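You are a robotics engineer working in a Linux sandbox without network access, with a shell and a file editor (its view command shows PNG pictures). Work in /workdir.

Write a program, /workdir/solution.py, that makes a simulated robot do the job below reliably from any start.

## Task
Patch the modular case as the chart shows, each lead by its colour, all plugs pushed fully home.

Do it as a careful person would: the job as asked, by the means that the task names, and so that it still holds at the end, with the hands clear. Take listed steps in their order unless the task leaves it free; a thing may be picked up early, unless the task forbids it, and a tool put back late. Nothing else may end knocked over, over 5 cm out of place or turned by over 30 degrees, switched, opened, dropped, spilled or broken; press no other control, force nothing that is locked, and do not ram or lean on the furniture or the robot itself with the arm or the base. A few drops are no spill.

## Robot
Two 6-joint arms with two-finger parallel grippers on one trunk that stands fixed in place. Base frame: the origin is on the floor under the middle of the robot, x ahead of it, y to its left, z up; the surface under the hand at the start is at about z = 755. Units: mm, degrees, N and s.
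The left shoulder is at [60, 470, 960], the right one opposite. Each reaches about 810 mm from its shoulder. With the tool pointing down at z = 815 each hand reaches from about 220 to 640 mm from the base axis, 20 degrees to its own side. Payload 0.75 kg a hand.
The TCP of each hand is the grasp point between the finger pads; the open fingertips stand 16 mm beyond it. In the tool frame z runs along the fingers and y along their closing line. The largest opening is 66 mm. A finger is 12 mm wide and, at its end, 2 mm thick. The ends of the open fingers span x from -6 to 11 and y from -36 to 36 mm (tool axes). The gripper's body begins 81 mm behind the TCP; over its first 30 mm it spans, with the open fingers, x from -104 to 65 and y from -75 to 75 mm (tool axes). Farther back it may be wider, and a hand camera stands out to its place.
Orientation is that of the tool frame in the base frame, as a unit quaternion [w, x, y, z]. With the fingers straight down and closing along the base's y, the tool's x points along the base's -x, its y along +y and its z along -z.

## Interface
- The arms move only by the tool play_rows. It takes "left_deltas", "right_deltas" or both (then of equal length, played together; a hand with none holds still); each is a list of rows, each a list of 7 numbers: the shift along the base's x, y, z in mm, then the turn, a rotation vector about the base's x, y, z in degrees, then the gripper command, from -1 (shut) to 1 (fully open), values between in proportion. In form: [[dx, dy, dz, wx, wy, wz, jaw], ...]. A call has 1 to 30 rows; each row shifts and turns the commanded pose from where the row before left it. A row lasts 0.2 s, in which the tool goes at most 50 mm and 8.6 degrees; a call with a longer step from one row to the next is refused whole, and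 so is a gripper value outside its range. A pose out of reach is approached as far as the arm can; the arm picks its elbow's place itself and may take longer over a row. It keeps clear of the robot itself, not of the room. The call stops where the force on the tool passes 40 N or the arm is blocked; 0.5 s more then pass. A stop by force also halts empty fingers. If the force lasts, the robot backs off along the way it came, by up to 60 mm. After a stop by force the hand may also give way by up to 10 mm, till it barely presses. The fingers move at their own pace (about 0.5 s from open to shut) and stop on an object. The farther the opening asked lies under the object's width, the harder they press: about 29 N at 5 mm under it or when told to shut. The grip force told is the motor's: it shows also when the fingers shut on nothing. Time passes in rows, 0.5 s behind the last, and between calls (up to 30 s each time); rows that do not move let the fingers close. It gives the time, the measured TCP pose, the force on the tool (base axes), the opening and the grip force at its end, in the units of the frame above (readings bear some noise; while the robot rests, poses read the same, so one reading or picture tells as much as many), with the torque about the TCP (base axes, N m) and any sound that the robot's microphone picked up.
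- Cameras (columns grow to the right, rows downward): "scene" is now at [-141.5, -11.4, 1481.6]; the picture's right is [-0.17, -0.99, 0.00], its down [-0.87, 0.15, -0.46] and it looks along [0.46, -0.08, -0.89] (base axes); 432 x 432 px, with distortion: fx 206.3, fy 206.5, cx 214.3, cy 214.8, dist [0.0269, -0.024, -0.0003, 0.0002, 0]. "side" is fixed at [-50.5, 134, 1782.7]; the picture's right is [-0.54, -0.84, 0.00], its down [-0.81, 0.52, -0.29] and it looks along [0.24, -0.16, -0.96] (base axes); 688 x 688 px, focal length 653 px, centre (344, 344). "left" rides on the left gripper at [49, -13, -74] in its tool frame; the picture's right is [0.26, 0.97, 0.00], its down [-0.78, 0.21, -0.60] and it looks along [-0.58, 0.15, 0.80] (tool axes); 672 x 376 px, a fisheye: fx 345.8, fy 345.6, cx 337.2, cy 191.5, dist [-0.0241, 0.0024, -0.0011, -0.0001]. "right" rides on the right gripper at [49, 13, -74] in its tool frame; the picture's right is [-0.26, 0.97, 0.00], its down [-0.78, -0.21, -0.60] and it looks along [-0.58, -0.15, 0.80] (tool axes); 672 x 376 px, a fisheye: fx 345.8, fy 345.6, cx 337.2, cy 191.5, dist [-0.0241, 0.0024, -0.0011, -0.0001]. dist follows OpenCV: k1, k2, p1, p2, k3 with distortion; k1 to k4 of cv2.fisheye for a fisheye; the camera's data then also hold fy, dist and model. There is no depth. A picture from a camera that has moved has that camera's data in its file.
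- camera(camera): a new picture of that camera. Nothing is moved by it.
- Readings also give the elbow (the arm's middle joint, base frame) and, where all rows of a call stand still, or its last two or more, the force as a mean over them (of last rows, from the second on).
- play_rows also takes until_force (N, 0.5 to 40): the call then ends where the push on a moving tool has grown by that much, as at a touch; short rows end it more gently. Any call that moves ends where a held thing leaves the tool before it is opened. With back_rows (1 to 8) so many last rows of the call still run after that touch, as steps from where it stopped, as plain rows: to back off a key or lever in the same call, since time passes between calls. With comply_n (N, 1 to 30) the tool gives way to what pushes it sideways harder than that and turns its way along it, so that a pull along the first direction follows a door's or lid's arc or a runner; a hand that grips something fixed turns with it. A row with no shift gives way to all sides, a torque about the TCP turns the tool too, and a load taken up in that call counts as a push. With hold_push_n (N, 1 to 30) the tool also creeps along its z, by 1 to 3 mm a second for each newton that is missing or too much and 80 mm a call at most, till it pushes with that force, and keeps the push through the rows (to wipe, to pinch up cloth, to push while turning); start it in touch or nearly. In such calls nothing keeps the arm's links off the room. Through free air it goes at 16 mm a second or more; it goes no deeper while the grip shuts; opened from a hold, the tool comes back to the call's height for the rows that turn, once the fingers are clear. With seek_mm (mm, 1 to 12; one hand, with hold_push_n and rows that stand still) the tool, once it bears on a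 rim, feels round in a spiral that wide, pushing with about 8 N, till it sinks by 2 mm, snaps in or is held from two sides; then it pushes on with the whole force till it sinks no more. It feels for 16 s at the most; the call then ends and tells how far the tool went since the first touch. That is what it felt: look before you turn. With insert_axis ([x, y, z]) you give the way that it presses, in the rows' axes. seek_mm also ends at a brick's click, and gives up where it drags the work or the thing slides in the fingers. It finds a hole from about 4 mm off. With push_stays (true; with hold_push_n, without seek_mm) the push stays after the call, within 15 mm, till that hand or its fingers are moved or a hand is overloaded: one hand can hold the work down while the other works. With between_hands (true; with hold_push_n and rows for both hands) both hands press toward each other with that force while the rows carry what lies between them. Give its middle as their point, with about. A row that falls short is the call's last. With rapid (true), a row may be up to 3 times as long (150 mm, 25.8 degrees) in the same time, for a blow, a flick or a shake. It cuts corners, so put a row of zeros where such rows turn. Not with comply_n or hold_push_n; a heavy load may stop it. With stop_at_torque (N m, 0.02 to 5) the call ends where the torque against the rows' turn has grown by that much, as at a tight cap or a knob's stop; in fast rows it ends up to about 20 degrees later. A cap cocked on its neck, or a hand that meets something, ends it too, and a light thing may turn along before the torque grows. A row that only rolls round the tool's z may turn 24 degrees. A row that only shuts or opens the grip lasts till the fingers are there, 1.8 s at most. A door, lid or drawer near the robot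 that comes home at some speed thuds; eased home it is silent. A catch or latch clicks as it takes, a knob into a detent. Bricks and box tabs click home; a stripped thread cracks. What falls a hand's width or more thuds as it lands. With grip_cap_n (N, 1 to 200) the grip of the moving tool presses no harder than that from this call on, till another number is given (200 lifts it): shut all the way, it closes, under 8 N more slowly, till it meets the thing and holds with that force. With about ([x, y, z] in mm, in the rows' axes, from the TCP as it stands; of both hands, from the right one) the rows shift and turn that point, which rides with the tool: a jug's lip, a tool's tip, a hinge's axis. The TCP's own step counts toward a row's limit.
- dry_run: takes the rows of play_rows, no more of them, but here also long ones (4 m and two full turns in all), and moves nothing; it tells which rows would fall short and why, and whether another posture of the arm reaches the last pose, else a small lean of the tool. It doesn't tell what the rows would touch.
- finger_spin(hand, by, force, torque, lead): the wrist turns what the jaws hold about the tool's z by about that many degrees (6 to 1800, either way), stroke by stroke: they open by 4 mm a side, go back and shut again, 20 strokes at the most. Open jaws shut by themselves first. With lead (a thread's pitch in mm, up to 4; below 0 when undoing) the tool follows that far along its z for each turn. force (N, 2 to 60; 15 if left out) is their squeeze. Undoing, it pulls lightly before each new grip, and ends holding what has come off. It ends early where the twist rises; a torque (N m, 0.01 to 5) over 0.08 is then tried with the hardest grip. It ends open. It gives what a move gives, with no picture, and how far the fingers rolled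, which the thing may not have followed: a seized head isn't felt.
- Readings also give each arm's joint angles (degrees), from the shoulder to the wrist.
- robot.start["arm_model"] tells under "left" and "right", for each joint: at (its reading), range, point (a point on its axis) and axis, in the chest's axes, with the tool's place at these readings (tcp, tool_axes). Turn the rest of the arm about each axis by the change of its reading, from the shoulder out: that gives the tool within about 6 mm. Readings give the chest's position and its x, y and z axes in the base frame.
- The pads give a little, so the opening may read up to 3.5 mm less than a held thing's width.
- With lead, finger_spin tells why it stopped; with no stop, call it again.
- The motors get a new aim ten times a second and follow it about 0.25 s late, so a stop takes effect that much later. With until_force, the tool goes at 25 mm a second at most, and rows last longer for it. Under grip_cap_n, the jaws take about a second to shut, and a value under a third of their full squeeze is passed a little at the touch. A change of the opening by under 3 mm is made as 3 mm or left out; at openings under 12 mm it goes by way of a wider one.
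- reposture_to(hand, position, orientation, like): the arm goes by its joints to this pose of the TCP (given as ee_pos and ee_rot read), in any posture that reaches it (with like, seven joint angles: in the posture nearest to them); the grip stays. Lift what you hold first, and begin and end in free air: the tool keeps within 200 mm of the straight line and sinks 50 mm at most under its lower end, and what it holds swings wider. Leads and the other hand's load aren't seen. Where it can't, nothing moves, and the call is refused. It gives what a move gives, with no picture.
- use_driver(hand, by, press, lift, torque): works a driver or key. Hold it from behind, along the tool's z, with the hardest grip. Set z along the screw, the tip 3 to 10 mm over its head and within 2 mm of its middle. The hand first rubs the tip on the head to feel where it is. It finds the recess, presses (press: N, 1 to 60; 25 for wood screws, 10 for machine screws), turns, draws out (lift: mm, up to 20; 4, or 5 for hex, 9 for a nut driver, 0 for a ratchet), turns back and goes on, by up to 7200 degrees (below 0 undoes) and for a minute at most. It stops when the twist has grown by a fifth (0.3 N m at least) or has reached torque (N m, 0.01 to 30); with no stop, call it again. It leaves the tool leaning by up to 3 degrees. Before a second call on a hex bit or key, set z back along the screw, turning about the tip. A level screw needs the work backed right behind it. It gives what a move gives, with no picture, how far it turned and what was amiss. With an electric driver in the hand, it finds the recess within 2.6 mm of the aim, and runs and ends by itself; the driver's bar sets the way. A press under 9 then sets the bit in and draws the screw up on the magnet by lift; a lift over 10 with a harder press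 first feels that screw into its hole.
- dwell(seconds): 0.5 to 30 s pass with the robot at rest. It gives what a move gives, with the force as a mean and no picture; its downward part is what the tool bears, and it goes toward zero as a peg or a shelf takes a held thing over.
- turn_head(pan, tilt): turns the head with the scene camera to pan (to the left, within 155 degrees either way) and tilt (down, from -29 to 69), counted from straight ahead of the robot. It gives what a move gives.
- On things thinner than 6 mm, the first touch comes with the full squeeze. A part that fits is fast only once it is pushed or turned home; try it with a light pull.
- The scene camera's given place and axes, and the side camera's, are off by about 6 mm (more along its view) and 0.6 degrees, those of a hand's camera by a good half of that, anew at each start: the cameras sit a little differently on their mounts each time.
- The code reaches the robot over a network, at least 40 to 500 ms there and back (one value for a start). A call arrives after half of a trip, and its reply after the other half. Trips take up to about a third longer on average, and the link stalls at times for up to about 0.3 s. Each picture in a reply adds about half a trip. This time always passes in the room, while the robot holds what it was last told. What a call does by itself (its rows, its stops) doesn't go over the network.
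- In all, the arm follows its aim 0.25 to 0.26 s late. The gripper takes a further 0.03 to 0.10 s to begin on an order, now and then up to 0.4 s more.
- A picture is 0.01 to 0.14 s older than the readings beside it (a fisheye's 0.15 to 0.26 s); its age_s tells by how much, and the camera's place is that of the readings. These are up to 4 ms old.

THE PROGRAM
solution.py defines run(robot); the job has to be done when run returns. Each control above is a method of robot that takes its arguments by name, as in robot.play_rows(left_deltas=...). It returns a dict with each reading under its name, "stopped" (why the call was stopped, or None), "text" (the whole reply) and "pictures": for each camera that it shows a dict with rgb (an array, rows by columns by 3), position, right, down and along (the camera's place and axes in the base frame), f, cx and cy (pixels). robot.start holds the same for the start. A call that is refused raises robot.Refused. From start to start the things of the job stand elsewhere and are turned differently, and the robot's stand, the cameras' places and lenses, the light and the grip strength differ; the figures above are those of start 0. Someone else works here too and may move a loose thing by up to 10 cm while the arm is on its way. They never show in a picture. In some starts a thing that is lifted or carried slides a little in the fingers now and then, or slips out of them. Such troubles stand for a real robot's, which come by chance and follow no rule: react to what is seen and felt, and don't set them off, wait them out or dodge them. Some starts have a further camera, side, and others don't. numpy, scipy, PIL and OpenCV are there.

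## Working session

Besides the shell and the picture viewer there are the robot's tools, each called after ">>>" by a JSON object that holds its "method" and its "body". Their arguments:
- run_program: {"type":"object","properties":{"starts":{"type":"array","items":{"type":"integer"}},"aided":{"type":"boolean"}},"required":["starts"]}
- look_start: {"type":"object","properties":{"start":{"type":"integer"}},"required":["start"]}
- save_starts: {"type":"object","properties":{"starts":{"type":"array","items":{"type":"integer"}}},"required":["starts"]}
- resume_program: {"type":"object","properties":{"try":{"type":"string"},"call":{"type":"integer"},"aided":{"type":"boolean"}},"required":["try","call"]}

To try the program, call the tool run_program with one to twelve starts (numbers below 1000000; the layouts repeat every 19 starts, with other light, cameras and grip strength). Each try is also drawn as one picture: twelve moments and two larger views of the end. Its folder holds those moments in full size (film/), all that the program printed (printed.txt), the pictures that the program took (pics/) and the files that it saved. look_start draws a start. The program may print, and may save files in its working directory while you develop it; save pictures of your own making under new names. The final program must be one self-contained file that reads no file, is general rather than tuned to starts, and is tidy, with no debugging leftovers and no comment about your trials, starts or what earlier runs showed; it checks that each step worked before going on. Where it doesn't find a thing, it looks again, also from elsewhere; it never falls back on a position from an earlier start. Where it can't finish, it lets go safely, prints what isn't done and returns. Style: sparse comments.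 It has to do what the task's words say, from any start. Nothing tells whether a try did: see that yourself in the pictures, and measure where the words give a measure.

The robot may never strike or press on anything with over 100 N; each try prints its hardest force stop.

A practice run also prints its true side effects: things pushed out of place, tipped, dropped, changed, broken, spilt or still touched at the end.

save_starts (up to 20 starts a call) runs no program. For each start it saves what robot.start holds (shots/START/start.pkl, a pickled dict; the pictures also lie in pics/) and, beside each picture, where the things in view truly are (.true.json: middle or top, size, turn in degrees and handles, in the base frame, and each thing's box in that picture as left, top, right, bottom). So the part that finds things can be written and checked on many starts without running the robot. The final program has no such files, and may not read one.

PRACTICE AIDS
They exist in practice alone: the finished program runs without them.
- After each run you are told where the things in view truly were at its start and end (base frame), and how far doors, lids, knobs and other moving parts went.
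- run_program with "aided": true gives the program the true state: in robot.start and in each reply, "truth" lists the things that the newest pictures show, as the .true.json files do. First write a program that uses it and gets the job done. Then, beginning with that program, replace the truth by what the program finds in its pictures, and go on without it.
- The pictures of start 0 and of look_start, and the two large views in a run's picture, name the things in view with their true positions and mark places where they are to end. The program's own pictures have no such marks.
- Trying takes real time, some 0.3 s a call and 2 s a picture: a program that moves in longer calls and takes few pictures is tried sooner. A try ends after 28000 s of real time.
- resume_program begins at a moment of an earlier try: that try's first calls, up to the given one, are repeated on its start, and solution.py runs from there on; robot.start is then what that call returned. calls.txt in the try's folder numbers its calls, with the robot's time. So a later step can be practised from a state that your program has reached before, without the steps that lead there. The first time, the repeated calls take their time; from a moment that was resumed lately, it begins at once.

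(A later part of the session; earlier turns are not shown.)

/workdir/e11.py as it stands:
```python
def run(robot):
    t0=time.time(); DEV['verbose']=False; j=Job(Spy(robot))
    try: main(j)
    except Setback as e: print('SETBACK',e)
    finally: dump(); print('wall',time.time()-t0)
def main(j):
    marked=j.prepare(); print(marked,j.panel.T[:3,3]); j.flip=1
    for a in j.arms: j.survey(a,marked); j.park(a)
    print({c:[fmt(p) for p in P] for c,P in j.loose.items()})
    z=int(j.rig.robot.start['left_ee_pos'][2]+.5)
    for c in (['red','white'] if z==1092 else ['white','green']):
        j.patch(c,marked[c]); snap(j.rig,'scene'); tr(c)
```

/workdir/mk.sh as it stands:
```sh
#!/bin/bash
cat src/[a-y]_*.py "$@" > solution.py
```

```bash
cd /workdir; sed -i 's/j.flip=1/j.flip=-1/' e11.py; ./mk.sh dev.py e11.py
```

```text
(no output)
```

>>> {"method": "run_program", "body": {"starts": [0,12], "aided": true}}

```text
start 0: the program ran to its end; ended at 410 s after 284 calls; force stops 0; side effects: none; picture: runs/012_start0/film.png
truly, at the start (base frame, mm): red modular lead middle [273.0, 301.0, 758.0]; red modular plug middle [271.0, 194.0, 762.0], turned 57.0 degrees; red modular plug middle [307.0, 199.0, 762.0], turned -180.0 degrees; white modular lead middle [267.0, -413.0, 758.0]; white modular plug middle [254.0, -306.0, 762.0], turned 143.0 degrees; white modular plug middle [290.0, -308.0, 762.0], turned 36.0 degrees; green modular lead middle [360.0, 297.0, 758.0]; green modular plug middle [342.0, 190.0, 762.0], turned 11.0 degrees; green modular plug middle [378.0, 190.0, 762.0], turned 167.0 degrees; blue modular lead middle [336.0, -408.0, 758.0]; blue modular plug middle [328.0, -301.0, 762.0], turned 159.0 degrees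; blue modular plug middle [364.0, -304.0, 762.0], turned 50.0 degrees; orange modular lead middle [434.0, 315.0, 758.0]; orange modular plug middle [416.0, 209.0, 762.0], turned 12.0 degrees; orange modular plug middle [452.0, 208.0, 762.0], turned 173.0 degrees; purple modular lead middle [434.0, -417.0, 758.0]
truly, at the end (base frame, mm): red modular lead middle [361.0, 14.0, 831.0]; red modular plug middle [399.0, 83.0, 774.0], turned 23.0 degrees; red modular plug middle [329.0, 90.0, 812.0], turned 132.0 degrees; white modular lead middle [374.0, 8.0, 829.0]; white modular plug middle [281.0, -29.0, 814.0], turned 58.0 degrees; white modular plug middle [315.0, 22.0, 829.0], turned -9.0 degrees; green modular lead middle [360.0, 297.0, 758.0]; green modular plug middle [342.0, 190.0, 762.0], turned 11.0 degrees; green modular plug middle [378.0, 190.0, 762.0], turned 167.0 degrees; blue modular lead middle [336.0, -408.0, 758.0]; blue modular plug middle [328.0, -301.0, 762.0], turned 159.0 degrees; blue modular plug middle [364.0, -304.0, 762.0], turned 50.0 degrees; orange modular lead middle [434.0, 315.0, 758.0]; orange modular plug middle [416.0, 209.0, 762.0], turned 12.0 degrees; orange modular plug middle [452.0, 208.0, 762.0], turned 173.0 degrees; purple modular lead middle [434.0, -417.0, 758.0]
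r [0.54 c=[156.2  -9.1 905.8] ax=[-0.01, -0.04, -1.0]] | T err=[ 4.1 -0.5 -0.2] tilt 2.4/3
#225 t=324.3 p55 near [0.60 c=[156.1  -9.1 905.4] ax=[-0.01, -0.04, -1.0]] | T err=[ 4.  -0.5 -0.6] tilt 2.6/3
#231 t=329.8 p56 there [0.58 c=[155.8  -9.4 905.2] ax=[-0.01, -0.04, -1.0]] | T err=[ 3.7 -0.8 -0.8] tilt 2.4/3 [  2.5 -13.4  13.9]
#235 t=336.1 p57 held l 0.45 slant 11.4 c=[-1.6  0.8 16.8] tip=[ 7.3  2.1 60.9] w=12.5 | T err=[ 6.4 -6.7 -7.4] tilt 15.2/2 dir 12.8
#236 t=336.1 p58 held r 0.47 slant 25.9 c=[-2.6  0.5 16.2] tip=[17.1  0.9 56.7] w=12.5 | T err=[ 3.7 -0.   1.3] tilt 0.1/1 dir 2.4
#236 t=336.1 p58 insert left (0, 2) -50 19.0
#241 t=342.5 p59 held l 0.44 slant 6.2 c=[ 0.2  0.5 17. ] tip=[ 5.   2.5 61.7] w=12.5 | T err=[ 6.5 -3.3 -8.2] tilt 5.3/14 dir 20.1
#241 t=342.5 p59 aim 15 [-0.2 -0.2  0.1] [ 1.3 -1.6 24.4] white
#246 t=346.6 p60 held l 0.44 slant 8.2 c=[ 2.   0.2 17. ] tip=[ 8.3  2.2 61.5] w=12.5 | T err=[ 3.9 -1.5 -8.5] tilt 1.8/19 dir 15.4
#246 t=346.6 p60 aim 11 [-0.3 -0.1  0. ] [-4.9  1.9  2.9] white
#249 t=348.9 p61 held l 0.40 slant 15.6 c=[ 4.5  0.4 23. ] tip=[16.5  1.2 66.3] w=12.5 | T err=[  2.3   0.2 -15.2] tilt 7.4/17 dir 10.4
#249 t=348.9 p61 aim 11 [-0.1  0.  -0. ] [-4.8  4.9  0.4] white
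   >>#250 ['the left tool went since the first touch: [3.8, 2.2, -32.8]', 'stopped in row 10 (left hand): it sank and bears again, or is held from two sides; the commanded pose is now the measured one']
#250 t=363.5 p61 pushed [  3.9   0.6 -50. ] [-0.4  2.2  2.3] white
#259 t=374.2 p63 insert right (1, 3) 80 19.5
#263 t=379.6 p64 held r 0.37 slant 31.9 c=[5.  1.9 7.9] tip=[28.7  3.1 46.1] w=12.5 | T err=[  0.3 -12.1   4.3] tilt 5.8/1
#263 t=379.6 p64 aim 15 [-0.4 -0.   0.5] [ -4.6 -14.6  29.3] white
#268 t=383.8 p65 held r 0.40 slant 31.5 c=[-0.2  1.3  9.9] tip=[23.2  3.3 48.3] w=12.5 | T err=[ 0.9 -7.6  3.9] tilt 1.6/6 dir 148.5
#268 t=383.8 p65 aim 12 [0.1 0.2 0.4] [-1.5  4.9  3.7] white
#273 t=387.7 p66 held r 0.41 slant 28.6 c=[0.5 2.  6.2] tip=[22.1  3.  45.7] w=12.5 | T err=[-0.  -9.2  7.5] tilt 3.3/6 dir 146.8
#273 t=387.7 p66 aim 11 [0.3 0.2 0.2] [-0.8 -0.6  9.1] white
   >>#274 ['the right tool went since the first touch: [3.6, -9.1, -12.7]', 'stopped in row 10 (right hand): the held thing left the tool; the commanded pose is now the measured one']
#274 t=399.7 p66 pushed [ 4.7 -4.  -6.2] [-5.5 -6.7 -0.7] white
   T white [(array([281., -29., 814.]), [-0.85, 0.52, 0.0], 90), (array([315.,  22., 829.]), None, 53)]
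wall 762.1237604618073

start 12: the program ran to its end; ended at 164 s after 87 calls; force stops 0; side effects: none; picture: runs/012_start12/film.png
truly, at the start (base frame, mm): red modular lead middle [361.0, 382.0, 758.0]; red modular plug middle [347.0, 276.0, 762.0], turned 55.0 degrees; red modular plug middle [383.0, 277.0, 762.0], turned 173.0 degrees; white modular lead middle [362.0, -367.0, 758.0]; white modular plug middle [350.0, -260.0, 762.0], turned 152.0 degrees; white modular plug middle [386.0, -262.0, 762.0], turned 23.0 degrees; green modular lead middle [479.0, 378.0, 758.0]; green modular plug middle [446.0, 275.0, 762.0], turned 10.0 degrees; green modular plug middle [482.0, 270.0, 762.0], turned 152.0 degrees; blue modular lead middle [466.0, -348.0, 758.0]; blue modular plug middle [437.0, -245.0, 762.0], turned 169.0 degrees; blue modular plug middle [473.0, -241.0, 762.0], turned 28.0 degrees; orange modular lead middle [534.0, 365.0, 758.0]; orange modular plug middle [516.0, 259.0, 762.0], turned 13.0 degrees; orange modular plug middle [552.0, 258.0, 762.0], turned 172.0 degrees; purple modular lead middle [534.0, -367.0, 758.0]
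truly, at the end (base frame, mm): red modular lead middle [361.0, 382.0, 758.0]; red modular plug middle [347.0, 276.0, 762.0], turned 55.0 degrees; red modular plug middle [383.0, 277.0, 762.0], turned 173.0 degrees; white modular lead middle [363.0, -367.0, 758.0]; white modular plug middle [350.0, -260.0, 762.0], turned 37.0 degrees; white modular plug middle [397.0, -263.0, 762.0], turned 47.0 degrees; green modular lead middle [479.0, 378.0, 758.0]; green modular plug middle [446.0, 275.0, 762.0], turned 10.0 degrees; green modular plug middle [482.0, 270.0, 762.0], turned 152.0 degrees; blue modular lead middle [466.0, -348.0, 758.0]; blue modular plug middle [437.0, -245.0, 762.0], turned 169.0 degrees; blue modular plug middle [473.0, -241.0, 762.0], turned 28.0 degrees; orange modular lead middle [534.0, 365.0, 758.0]; orange modular plug middle [516.0, 259.0, 762.0], turned 13.0 degrees; orange modular plug middle [552.0, 258.0, 762.0], turned 172.0 degrees; purple modular lead middle [534.0, -367.0, 758.0]
{'green': [(0, 0), (1, 5)], 'purple': [(0, 1), (1, 6)], 'white': [(0, 2), (1, 3)], 'orange': [(0, 3), (0, 7)], 'blue': [(0, 5), (1, 7)], 'red': [(1, 0), (1, 2)]} [395.4  12.4 805.9]
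{'green': ['[0.75 c=[444.3 286.4 761.9] ax=[-0.13, -0.99, 0.0]]', '[0.74 c=[479.7 281.7 761.9] ax=[-0.13, -0.99, 0.0]]'], 'orange': ['[0.72 c=[548.  270.9 762. ] ax=[0.01, -1.0, 0.0]]', '[0.71 c=[512.1 270.9 762. ] ax=[0.03, -1.0, 0.0]]'], 'red': ['[0.56 c=[ 636.4 -287.8  762. ] ax=[-1.0, -0.05, 0.0]]'], 'purple': ['[0.72 c=[ 551.3 -267.7  761.9] ax=[-0.02, 1.0, 0.0]]', '[0.68 c=[ 515.5 -266.5  762. ] ax=[-0.0, 1.0, 0.0]]'], 'white': ['[0.77 c=[ 386.1 -270.8  761.9] ax=[0.05, 1.0, 0.0]]', '[0.77 c=[ 350.2 -269.1  761.9] ax=[0.06, 1.0, 0.0]]'], 'blue': ['[0.77 c=[ 473.6 -248.7  761.8] ax=[-0.12, 0.99, 0.0]]', '[0.76 c=[ 438.1 -252.9  761.9] ax=[-0.12, 0.99, 0.0]]']}
#82 t=157.2 p22 touch [ 6.   5.8  8.   0.7 -1.3 -0.1]
#87 t=162.9 p23 held r 0.36 slant 45.0 c=[-13.8  -0.6  23.6] tip=[18.  -0.2 55.4] w=0.0 | T err=[ 2.9  0.4 25.9] tilt 70.9/90 dir 19.4
SETBACK the plug is not in the fingers
wall 166.87634778022766
```

```bash
cd /workdir; ls; wc -l src/*.py dev.py e11.py; cat src/a_base.py
```

```text
an2.py
ba0.pkl
ba0.py
cal.pkl
dev.py
dev2.py
devlib.py
e1.py
e10.py
e11.py
e2.py
e3.py
e4.py
e5.py
e6.py
e7.py
e8.py
e9.py
geo.py
mk.sh
mont.py
pics
plot.py
runs
sh.py
shots
solution.py
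src
start0
t1.py
t10.py
t11.py
t2.py
t3.py
t4.py
t5.py
t6.py
t7.py
t8.py
t9.py
tl.py
v
  180 src/a_base.py
  185 src/b_panel.py
  255 src/c_arm.py
  193 src/d_plug.py
   55 src/e_chart.py
   66 src/f_site.py
  289 src/g_job.py
   64 dev.py
   12 e11.py
 1299 total
import copy
import itertools

import cv2
import numpy as np
from scipy.spatial.transform import Rotation

SIDES = ("left", "right")
UP = np.array([0.0, 0.0, 1.0])
RANDOM = np.random.default_rng(0)


def unit(v):
    v = np.asarray(v, float)
    return v / np.maximum(np.linalg.norm(v, axis=-1, keepdims=True), 1e-12)


def norm(v):
    return float(np.linalg.norm(v))


def turn(degrees):
    return Rotation.from_rotvec(np.radians(degrees)).as_matrix()


def turn_of(R):
    return np.degrees(Rotation.from_matrix(R).as_rotvec())


def angle(a, b):
    return float(np.degrees(np.arccos(np.clip(unit(a) @ unit(b), -1, 1))))


def pose(R, p):
    T = np.eye(4)
    u, _, v = np.linalg.svd(R)
    T[:3, :3], T[:3, 3] = u @ v, p
    return T


def inv(T):
    return pose(T[:3, :3].T, -T[:3, :3].T @ T[:3, 3])


def apply(T, points):
    return np.asarray(points, float) @ T[:3, :3].T + T[:3, 3]


def nudged(T, step):
    """T shifted by step[:3] and turned about its own origin by step[3:]."""
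    return pose(turn(step[3:]) @ T[:3, :3], T[:3, 3] + step[:3])


def shifted(T, by):
    return pose(T[:3, :3], T[:3, 3] + by)


def gap(T, origin):
    return np.r_[T[:3, 3] - origin[:3, 3], turn_of(T[:3, :3] @ origin[:3, :3].T)]


def slopes(function, x, step=0.01):
    value = function(x)
    return value, np.stack([(function(x + d) - value) / step for d in np.eye(len(x)) * step], 1)


def search(rate, levers, first, size, seeds=1, rounds=9):
    """Cross-entropy search for the z (unit normal prior) with the best rate(z, tolerance in mm)."""
    count = len(levers)
    z = RANDOM.standard_normal((first, count))
    z = z[np.argsort(0.003 * (z ** 2).sum(1) - rate(z, norm(levers) / 2))]
    results = []
    while len(results) < seeds and len(z):
        mean, root = z[0], np.eye(count) * 0.6
        z = z[np.linalg.norm(z - mean, axis=1) > 1.2]
        for k in range(1, rounds + 1):
            tries = mean + RANDOM.standard_normal((size, count)) @ root.T
            tolerance = norm(root * levers[:, None]) * min(0.4, 1 - k / rounds)
            best = tries[np.argsort(0.003 * (tries ** 2).sum(1) - rate(tries, tolerance))[:size // 10]]
            root = np.linalg.cholesky((best - mean).T @ (best - mean) / len(best) + 0.08 * root @ root.T)
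            mean = best.mean(0)
        results.append((float(rate(mean[None], 0)[0]), mean))
    return max(results, key=lambda result: result[0])


class View:
    """A picture with its lens and its pose T (x right, y down, z ahead)."""

    def __init__(self, shot):
        self.rgb = np.ascontiguousarray(shot["rgb"][..., :3])
        self.T = pose(np.array([shot["right"], shot["down"], shot["along"]]).T, shot["position"])
        self.expected, self.slack, self.spread = self.T, (15.0, 4.0), None
        self.f = np.array([shot["f"], shot.get("fy", shot["f"])])
        self.c = np.array([shot["cx"], shot["cy"]])
        self.fisheye = shot.get("model") == "fisheye"
        k = list(shot.get("dist", [0] * 5))
        self.k = k[:4] if self.fisheye else [k[0], k[1], k[4], 0]

    @property
    def eye(self):
        return self.T[:3, 3]

    def _stretch(self, t):
        t2, k = t * t, self.k
        return 1 + t2 * (k[0] + t2 * (k[1] + t2 * (k[2] + t2 * k[3])))

    def project(self, points, T=None):
        T = self.T if T is None else T
        X = (points - T[:3, 3]) @ T[:3, :3]
        r = np.maximum(np.hypot(X[..., 0], X[..., 1]), 1e-9)
        t = np.minimum(np.arctan2(r, X[..., 2]), 1.5 if self.fisheye else 1.05)
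        t = t if self.fisheye else np.tan(t)
        return X[..., :2] * (t * self._stretch(t) / r)[..., None] * self.f + self.c

    def rays(self, pixels):
        m = (np.asarray(pixels, float) - self.c) / self.f
        t = d = np.maximum(np.linalg.norm(m, axis=-1, keepdims=True), 1e-9)
        for _ in range(6):
            t = d / self._stretch(t)
        t = t if self.fisheye else np.arctan(t)
        return np.concatenate([m * np.sin(t) / d, np.cos(t)], -1) @ self.T[:3, :3].T

    def inside(self, pixels, margin=2):
        size = np.array(self.rgb.shape[1::-1])
        return np.all((pixels >= margin) & (pixels <= size - 1 - margin), -1)

    def sample(self, pixels, image=None):
        image = self.rgb if image is None else image
        uv = np.asarray(pixels, np.float32)
        flat = uv.reshape(-1, uv.shape[-2], 2)
        out = cv2.remap(image, flat, None, cv2.INTER_LINEAR, borderMode=cv2.BORDER_REPLICATE)
        return out.reshape(uv.shape[:-1] + image.shape[2:])


class Sheet:
    """A raster on the plane z = 0 of a frame: rows run along -x, columns along -y."""

    def __init__(self, T, x_range, y_range, step):
        self.T, self.step = T, step
        self.corner = np.array([x_range[1], y_range[1]], float)
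        self.shape = (int((x_range[1] - x_range[0]) / step) + 1, int((y_range[1] - y_range[0]) / step) + 1)

    def world(self, cells):
        xy = self.corner - np.asarray(cells, float) * self.step
        return apply(self.T, np.concatenate([xy, np.zeros_like(xy[..., :1])], -1))

    def cell(self, xy):
        return (self.corner - np.asarray(xy, float)[..., :2]) / self.step

    def render(self, view, image=None):
        """The view laid onto the sheet, and where the view covers it."""
        rows, cols = (np.arange(n // 4 + 2) * 4 + 1.5 - 4 for n in np.add(self.shape, 4))
        uv = view.project(self.world(np.stack(np.meshgrid(rows, cols, indexing="ij"), -1)))
        uv = cv2.resize(uv.astype(np.float32), None, fx=4, fy=4)[4:4 + self.shape[0], 4:4 + self.shape[1]]
        return view.sample(uv, image), view.inside(uv)


def peaks(score, floor, apart, most):
    """Sub-pixel local maxima of a score map as (row, column, value), best first."""
    top = (score >= cv2.dilate(score, np.ones((apart, apart), np.uint8))) & (score > floor)
    top[[0, -1]] = top[:, [0, -1]] = False
    r, c = np.nonzero(top)
    order = np.argsort(-score[r, c])[:most]
    r, c = r[order], c[order]
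    s = score[r, c]
    dr = (score[r + 1, c] - score[r - 1, c]) / (2 * (2 * s - score[r + 1, c] - score[r - 1, c]) + 1e-9)
    dc = (score[r, c + 1] - score[r, c - 1]) / (2 * (2 * s - score[r, c + 1] - score[r, c - 1]) + 1e-9)
    return np.stack([r + dr, c + dc, s], 1)


def fit_view(view, points, pixels):
    """Sets the view's pose and its covariance so that the points fall on the pixels; gives the misses."""
    x, prior = np.zeros(6), np.diag(np.repeat(view.slack, 3) ** -2.0)
    for noise in (6.0, 4.0, 2.0, 1.0, 0.6, 0.6):
        miss, J = slopes(lambda x: (view.project(points, nudged(view.expected, x)) - pixels).ravel(), x)
        weighted = J.T / (noise ** 2 + 0.2 * miss ** 2)
        view.spread = np.linalg.inv(weighted @ J + prior)
        x -= view.spread @ (weighted @ miss + prior @ x)
    view.T = nudged(view.expected, x)
    return np.linalg.norm(view.project(points) - pixels, axis=1)
```

```bash
cd /workdir; cat src/b_panel.py src/c_arm.py
```

```text
# The case's frame: origin mid-panel between the jack rows, x to the back, y to the left.
JACKS = {(row, col): np.array([42.0 * row - 21, 140 - 40.0 * col, 0]) for row in (0, 1) for col in range(8)}
PANEL_X, PANEL_Y, CASE_HEIGHT = (-45.0, 77.0), 175.0, 51.0


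def ring_template(step):
    n = int(round(10 / step))
    r = np.hypot(*np.mgrid[-n:n + 1, -n:n + 1]) * step
    shade = np.interp(r, [3.0, 3.9, 4.8, 7.3, 8.3], [0.05, 0.5, 0.2, 0.2, 1.0])
    return cv2.GaussianBlur(shade.astype(np.float32), (0, 0), 0.5 / step)


def grey(rgb):
    return cv2.cvtColor(rgb, cv2.COLOR_RGB2GRAY).astype(np.float32)


def find_rings(view, sheet, floor):
    rgb, seen = sheet.render(view)
    ring = ring_template(sheet.step)
    half = len(ring) // 2
    score = cv2.matchTemplate(grey(rgb), ring, cv2.TM_CCOEFF_NORMED)
    score *= cv2.erode(seen.astype(np.uint8), np.ones_like(ring, np.uint8))[half:-half, half:-half]
    found = peaks(score, floor, half, 60)
    return sheet.world(found[:, :2] + half), found[:, 2]


def band(image, fine, coarse):
    return cv2.GaussianBlur(image, (0, 0), fine) - cv2.GaussianBlur(image, (0, 0), coarse)


def find_case(view, height):
    """The case's frame from a far view (a bright panel with two rows of dark jacks), and the fit's score."""
    step = 2.0
    model = Sheet(np.eye(4), (-64, 60), (-184, 184), step)
    xy = model.world(np.stack(np.indices(model.shape), -1))[..., :2]
    drawn = (xy[..., 0] > PANEL_X[0]) & (np.abs(xy[..., 1]) < 160)
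    for jack in JACKS.values():
        drawn &= np.linalg.norm(xy - jack[:2], axis=-1) > 7.8
    drawn = band(drawn.astype(np.float32), 1.5, 8)
    image = np.log(grey(view.rgb) + 30)
    best = (0.0, None)
    for yaw in np.arange(-30, 30.1, 1.5):
        sheet = Sheet(pose(turn(UP * yaw), [0, 0, height]), (50, 850), (-750, 750), step)
        score = cv2.matchTemplate(band(sheet.render(view, image)[0], 0.7, 8), drawn, cv2.TM_CCOEFF_NORMED)
        for r, c, s in peaks(score, best[0], 9, 1):
            best = (s, pose(sheet.T[:3, :3], sheet.world(model.cell([0, 0]) + [r, c])))
    return best


def tints(rgb):
    r, g, b = np.moveaxis(np.log(rgb + 20.0), -1, 0)
    return np.stack([r - g, (r + g) / 2 - b], -1)


class Panel:
    """The case's front panel, used as a target from which cameras take their true pose."""

    def __init__(self, T, far_view):
        self.T = T
        self.coarse = self._sheet((-43, 75), (-280, 280), 4.0).render(far_view)[0]
        self.patches = []

    def _sheet(self, *extent):
        return Sheet(self.T, *extent)

    @property
    def sheet(self):
        return self._sheet((-85, 115), (-210, 210), 0.5)

    def jack(self, key):
        return apply(self.T, JACKS[key])

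    def _fit_rings(self, view, pixels, jacks, limits, around=None):
        for reach, limit in limits:
            rays = view.rays(pixels)
            rings = view.eye + rays * ((self.T[2, 3] - view.eye[2]) / rays[:, 2:])
            d = np.linalg.norm(jacks[:, None] - rings, axis=2)
            hit = (d.min(1) < limit) & (np.linalg.norm(jacks - (jacks if around is None else around), axis=1) < reach)
            if hit.sum() < 3:
                return 0
            miss = fit_view(view, jacks[hit], pixels[d.argmin(1)[hit]])
        return int((miss < 1.2).sum())

    def _likeness(self, view):
        rgb, seen = self._sheet((-43, 75), (-280, 280), 4.0).render(view, cv2.blur(view.rgb, (5, 5)))
        lit = seen & (grey(rgb) > 0.6 * np.percentile(grey(rgb), 90))
        if lit.sum() < 100:
            return -1.0
        near, far = (t - t.mean(0) for t in (tints(rgb)[lit], tints(self.coarse)[lit]))
        bright = grey(self.coarse) > 0.6 * np.percentile(grey(self.coarse), 90)
        return float(unit(near.ravel()) @ unit(far.ravel()) * bright[lit].mean())

    def register(self, view):
        """Corrects a roughly known view by the jack rings, telling the columns apart by their colours."""
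        prior = view.T
        rings = find_rings(view, self._sheet((-110, 130), (-260, 260), 1.0), 0.6)[0]
        pixels = view.project(rings)
        lattice = apply(self.T, [JACKS[row, 0] - [0, 40 * col, 0] for row in (0, 1) for col in range(-7, 15)])
        best = (6, None)
        for ring, key in itertools.product(rings[:6], ((0, 4), (1, 4))):
            view.T = view.expected = shifted(prior, self.jack(key) - ring)
            count = self._fit_rings(view, pixels, lattice, ((60, 9), (130, 7), (400, 5), (400, 2.5)), self.jack(key))
            if count > best[0]:
                best = (count, view.T)
            if best[0] >= 11:
                break
        scores = []
        for columns in range(-4, 5) if best[1] is not None else ():
            view.T = shifted(best[1], self.T[:3, 1] * 40 * columns)
            scores.append((self._likeness(view), columns, view.T))
        scores.sort(reverse=True)
        if scores and scores[0][0] > max(0.4, scores[1][0] + 0.15):
            view.T = view.expected = scores[0][2]
            pixels = view.project(find_rings(view, self.sheet, 0.55)[0])
            count = self._fit_rings(view, pixels, apply(self.T, list(JACKS.values())), ((1, 3), (1, 2)))
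            if count >= 7:
                return count
        view.T = view.expected = prior
        return 0

    def cast(self, views):
        """The panel's mean tint in these views, glare and print left out."""
        points = apply(self.T, [[x, JACKS[0, col][1], 0] for x in (0, 42, -40) for col in range(8)])
        pixels = [view.project(points) for view in views]
        rgb = np.array([view.sample(uv[None])[0] * view.inside(uv)[:, None] for view, uv in zip(views, pixels)], float)
        rgb = rgb.reshape(-1, 8, 3)
        plain = (rgb.max(2) < 245) & (rgb.min(2) > 80)
        return np.mean([np.median(tints(rgb[plain[:, col], col]), 0) for col in range(8) if plain[:, col].any()], 0)

    def learn(self, views):
        """Keeps, of each jack, label and title, the crispest look that two views agree on."""
        images = [(grey(rgb), seen) for rgb, seen in (self.sheet.render(v) for v in views)]
        spots = [(p[:2], (10, 10)) for p in JACKS.values()]
        spots += [(p[:2] - [15.5, dy], (6.5, 11)) for p in JACKS.values() for dy in (-8.5, 8.5)]
        spots += [(np.array([70.0, JACKS[0, col][1]]), (7, 16)) for col in range(8)]
        self.patches = []
        for xy, size in spots:
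            (r, c), (dr, dc) = np.round(self.sheet.cell(xy)).astype(int), np.divide(size, 0.5).astype(int)
            box = np.s_[r - dr:r + dr + 1, c - dc:c + dc + 1]
            cuts = [im[box] for im, seen in images if seen[box].all() and np.median(im[box]) > 60]
            pairs = [(cv2.matchTemplate(a, b, cv2.TM_CCOEFF_NORMED)[0, 0], a, b)
                     for a, b in itertools.combinations(cuts, 2)]
            pairs = [(s * min(a.std(), b.std()) ** 0.3, (a + b) / 2) for s, a, b in pairs if s > 0.75]
            if pairs:
                self.patches.append(((r, c), max(pairs, key=lambda e: e[0])[1]))
        return len(self.patches)

    def _matches(self, view, reach, most):
        rgb, seen = self.sheet.render(view)
        image, found = grey(rgb) * seen, []
        n = int(reach / self.sheet.step)
        for index, ((r, c), patch) in enumerate(self.patches):
            dr, dc = np.array(patch.shape) // 2
            r0, c0 = max(r - dr - n, 0), max(c - dc - n, 0)
            score = cv2.matchTemplate(image[r0:r + dr + n + 1, c0:c + dc + n + 1], patch, cv2.TM_CCOEFF_NORMED)
            found += [(index, r, c, r0 + dr + pr, c0 + dc + pc, s) for pr, pc, s in peaks(score, 0.62, 9, most)]
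        return np.array(found).reshape(-1, 6)

    def _refit(self, view, found):
        return fit_view(view, self.sheet.world(found[:, 1:3]), view.project(self.sheet.world(found[:, 3:5])))

    def locate(self, view, reach=28):
        """Corrects the view's pose by the panel; gives the number of patches that agree (0: not found)."""
        prior = view.T
        found = self._matches(view, reach, 3)
        if len(found) >= 6:
            shift = found[:, 3:5] - found[:, 1:3]
            apart = np.linalg.norm(found[:, None, 1:3] - found[:, 1:3], axis=2)
            differ = np.linalg.norm(shift[:, None] - shift, axis=2) / (4 + 0.08 * apart)
            votes = np.maximum(1 - differ ** 2, 0) * (found[:, 5] - 0.5)
            found = found[differ[votes.sum(1).argmax()] < 1]
            for reach in (5, 2):
                if len(found) < 6:
                    break
                self._refit(view, found)
                found = self._matches(view, reach, 1)
            else:
                if len(found) >= 6:
                    agree = self._refit(view, found) < 1.5
                    if agree.sum() >= 7 and np.ptp(found[agree, 1]) > 25 and np.ptp(found[agree, 2]) > 100:
                        return int(agree.sum())
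        view.T = prior
        return 0


JOINTS = [0, 1, 3, 4, 5, 6]
DOWN = np.diag([-1.0, 1.0, -1.0])
FULL_OPENING = 66.0
STICTION = np.array([0.25, 1.0, 0.55, 0.35, 0.35, 0.3])


def facing(azimuth, tilt=0.0, lean=0.0):
    """Tool axes with the fingers tilted toward an azimuth and the camera trailing."""
    return turn([0, 0, azimuth]) @ turn([lean, 0, 0]) @ turn([0, -tilt, 0]) @ DOWN


def bearing(v):
    return float(np.degrees(np.arctan2(v[1], v[0])))


def wrapped(degrees):
    return (degrees + 180) % 360 - 180


class Chain:
    def __init__(self, start, side):
        model = start["arm_model"][side]
        chest = pose(np.array(start["chest axes"]).T, start["chest position"])
        self.rest = np.array(model["at"])[JOINTS]
        self.limits = np.array(model["range"])[JOINTS]
        self.points = apply(chest, np.array(model["point"])[JOINTS])
        self.axes = unit(np.array(model["axis"])[JOINTS] @ chest[:3, :3].T)
        self.tool = chest @ pose(np.array(model["tool_axes"]).T, model["tcp"])
        self.shoulder = self.points[1]

    def forward(self, q, jacobian=False):
        R, t, points, axes = np.eye(3), np.zeros(3), [], []
        for r, point, axis in zip(turn(self.axes * (q - self.rest)[:, None]), self.points, self.axes):
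            points.append(R @ point + t)
            axes.append(R @ axis)
            t = t + R @ (point - r @ point)
            R = R @ r
        T = np.eye(4)
        T[:3, :3], T[:3, 3] = R @ self.tool[:3, :3], R @ self.tool[:3, 3] + t
        if not jacobian:
            return T
        axes = np.array(axes)
        return T, np.vstack([np.radians(np.cross(axes, T[:3, 3] - points).T), axes.T])

    def inverse(self, T, q):
        q, weight = np.array(q, float), np.repeat([1.0, 3.0], 3)
        for _ in range(30):
            now, J = self.forward(q, True)
            error, J = gap(T, now) * weight, J * weight[:, None]
            if np.abs(error).max() < 0.02:
                break
            step = np.linalg.solve(J.T @ J + 0.02 * np.eye(6), J.T @ error)
            q += step * min(1, 25 / np.abs(step).max())
        return q

    def stretch(self, T):
        """Distance from the shoulder to the wrist when the tool is at T."""
        return norm(apply(T, [0, 0, -200]) - self.shoulder)

    def posture(self, T):
        """Joint angles for T with the elbow up and the wrist bent down; None if there are none."""
        if self.stretch(T) > 594:
            return None
        spin = self.axes[0, 2]
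        out = bearing(apply(T, [0, 0, -200]) - self.shoulder)
        roll = wrapped(out - bearing(T[:3, 1]) + 90)
        q = np.array([spin * out, 5, 110, 0, 70, spin * roll])
        q = wrapped(self.inverse(T, q))
        if q[4] < 0:
            q = wrapped(self.inverse(T, q * [1, 1, 1, 1, -1, 1] + [0, 0, 0, 180, 0, 180]))
        within = np.all(q > self.limits[:, 0] + 4) and np.all(q < self.limits[:, 1] - 4)
        return q if within and np.abs(gap(T, self.forward(q))).max() < 0.5 else None


class Arm:
    """q: joint readings; bias: what the cameras showed them to be off by; aim: the commanded angles."""

    def __init__(self, start, side):
        self.side, self.sign = side, 1 if side == "left" else -1
        self.chain = Chain(start, side)
        self.bias = np.zeros(6)
        self.opening = FULL_OPENING
        self.read(start)
        self.aim = self.q.copy()
        self.heading = np.zeros(6)
        self.mount = inv(self.reading) @ View(start["pictures"][side]).T

    def read(self, reply):
        w, x, y, z = reply[self.side + "_ee_rot"]
        self.reading = pose(Rotation.from_quat([x, y, z, w]).as_matrix(), reply[self.side + "_ee_pos"])
        self.q = self.chain.inverse(self.reading, np.array(reply[self.side + "_joint angles"])[JOINTS])
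        self.force = np.array(reply[self.side + "_ft_force"])
        self.width = reply[self.side + "_gripper_width"]

    @property
    def T(self):
        return self.chain.forward(self.q + self.bias)

    def route(self, goal):
        """The poses on the way to the goal, by fraction: a straight line, turning the way the joints allow."""
        start, q = self.T, self.q + self.bias
        whole = gap(goal, start)
        end = self.chain.posture(goal) if norm(whole[3:]) > 60 else None
        if end is None:
            return lambda s: nudged(start, whole * s)
        return lambda s: pose(self.chain.forward(q + (end - q) * s)[:3, :3], start[:3, 3] + whole[:3] * s)

    def aims(self, poses):
        """Commands that lead through the poses, each joint led ahead by its stiction."""
        at, aim, aims = self.q, self.aim, []
        q = self.q + self.bias
        for T in poses:
            q = self.chain.inverse(T, q)
            step = q - self.bias - at
            moves = np.abs(step) > 0.04
            self.heading = np.where(moves, np.sign(step), self.heading)
            at = at + step * moves
            aim = np.where(moves, at + STICTION * self.heading, aim)
            aims.append(aim)
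        return aims

    def rows(self, aims):
        poses = [self.chain.forward(q) for q in [self.aim] + aims]
        return [np.r_[gap(b, a), self.opening / 33 - 1] for a, b in zip(poses, poses[1:])]


class Rig:
    def __init__(self, robot):
        self.robot = robot
        self.left, self.right = (Arm(robot.start, side) for side in SIDES)
        self.arms = (self.left, self.right)
        self.reply = robot.start
        self.resting = False

    def other(self, arm):
        return self.right if arm is self.left else self.left

    def _take(self, reply):
        self.reply = reply
        for arm in self.arms:
            arm.read(reply)

    def play(self, aims, **options):
        """Plays joint commands; False if the robot stopped or fell short."""
        rows = {arm: np.array(arm.rows(aims[arm])) for arm in aims}
        size = np.max([np.maximum(np.linalg.norm(r[:, :3], axis=1) / 49, np.linalg.norm(r[:, 3:6], axis=1) / 8.5)
                       for r in rows.values()], 0)
        parts = np.maximum(np.ceil(size), 1).astype(int)
        for arm, r in rows.items():
            r[:, :6] /= parts[:, None]
            rows[arm] = np.repeat(r, parts, 0).tolist()
        self.resting = False
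        for first in range(0, parts.sum(), 30):
            self._take(self.robot.play_rows(**{arm.side + "_deltas": r[first:first + 30] for arm, r in rows.items()},
                                            **options))
            if self.reply["stopped"] or "out of reach" in self.reply["text"]:
                for arm in aims:
                    arm.aim = arm.q.copy()
                return False
        for arm in aims:
            arm.aim = aims[arm][-1]
        return True

    def follow(self, paths, free=True, **options):
        before = {arm: arm.q for arm in paths}
        done = self.play({arm: arm.aims(poses) for arm, poses in paths.items()}, **options)
        for arm in paths if done and free else ():
            arm.aim = np.where(np.abs(arm.q - before[arm]) > 0.4, arm.q + STICTION * arm.heading,
                               np.clip(arm.aim, arm.q - STICTION, arm.q + STICTION))
        return done

    def move(self, goals, speed=30.0, spin=7.0, eased=False, **options):
        """Moves hands to poses at so many mm and degrees a row."""
        routes = {arm: arm.route(goal) for arm, goal in goals.items()}
        rows = 1.0
        for route in routes.values():
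            steps = np.array([gap(route(s + 0.125), route(s)) for s in np.arange(0, 1, 0.125)])
            rows = max(rows, 8 * np.linalg.norm(steps[:, :3], axis=1).max() / speed,
                       8 * np.linalg.norm(steps[:, 3:], axis=1).max() / spin)
        share = np.linspace(0, 1, int(np.ceil(rows * (1.5 if eased else 1))) + 1)[1:]
        if eased:
            share = (1 - np.cos(np.pi * share)) / 2
        return self.follow({arm: [route(s) for s in share] for arm, route in routes.items()}, **options)

    def shift(self, arm, by, **options):
        return self.move({arm: shifted(arm.T, by)}, **options)

    def settle(self, arm, goal, within=1.0, tries=3, **options):
        """Moves, and corrects until the readings are at the goal."""
        for _ in range(tries):
            if not self.move({arm: goal}, **options):
                return False
            if norm(gap(goal, arm.T)[:3]) < within:
                break
        return True

    def jaws(self, arm, opening):
        arm.opening = opening
        self.play({arm: [arm.aim] * 3})

    def wait(self, seconds):
        self._take(self.robot.dwell(seconds=seconds))
        self.resting = True

    def picture(self, camera):
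        if not self.resting:
            self.wait(0.5)
        return View(self.robot.camera(camera=camera)["pictures"][camera])

    def look(self, arm):
        view = self.picture(arm.side)
        view.T = view.expected = arm.T @ arm.mount
        view.arm, view.q, view.width = arm, arm.q, arm.width
        return view


class Calibration:
    """A Kalman filter for the case's frame, the arms' joint offsets and their cameras' mounts."""

    CASE = [10, 10, 3, 0.05, 0.05, 1.5]
    ARM = [1, 0.7, 0.8, 2.5, 1.7, 3, 2.5, 2.5, 2.5, 0.3, 0.3, 0.3]
    NOISE = np.diag(np.repeat([0.4, 0.1], 3) ** 2)

    def __init__(self, panel, arms):
        self.panel, self.arms = panel, arms
        self.case, self.mounts = panel.T, [arm.mount for arm in arms]
        self.x = np.zeros(30)
        self.P = np.diag(np.r_[self.CASE, self.ARM, self.ARM] ** 2)

    def _camera(self, view, x):
        i = self.arms.index(view.arm)
        own = x[6 + 12 * i:18 + 12 * i]
        return view.arm.chain.forward(view.q + own[:6]) @ nudged(self.mounts[i], own[6:])

    def predict(self, view):
        view.T = view.expected = self._camera(view, self.x)

    def add(self, view):
        """Takes in a view that the panel has corrected; False if it contradicts the earlier ones."""
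        seen, x = inv(self.panel.T) @ view.T, self.x
        for _ in range(3):
            miss, H = slopes(lambda x: gap(self._camera(view, x), nudged(self.case, x[:6]) @ seen), x)
            surprise = H @ (x - self.x) - miss
            weight = np.linalg.inv(H @ self.P @ H.T + view.spread + self.NOISE)
            gain = self.P @ H.T @ weight
            x = self.x + gain @ surprise
        if surprise @ weight @ surprise > 60:
            return False
        self.x, self.P = x, self.P - gain @ H @ self.P
        self.panel.T = nudged(self.case, x[:6])
        for arm, mount, own in zip(self.arms, self.mounts, x[6:].reshape(2, 12)):
            arm.bias, arm.mount = own[:6], nudged(mount, own[6:])
        return True
```

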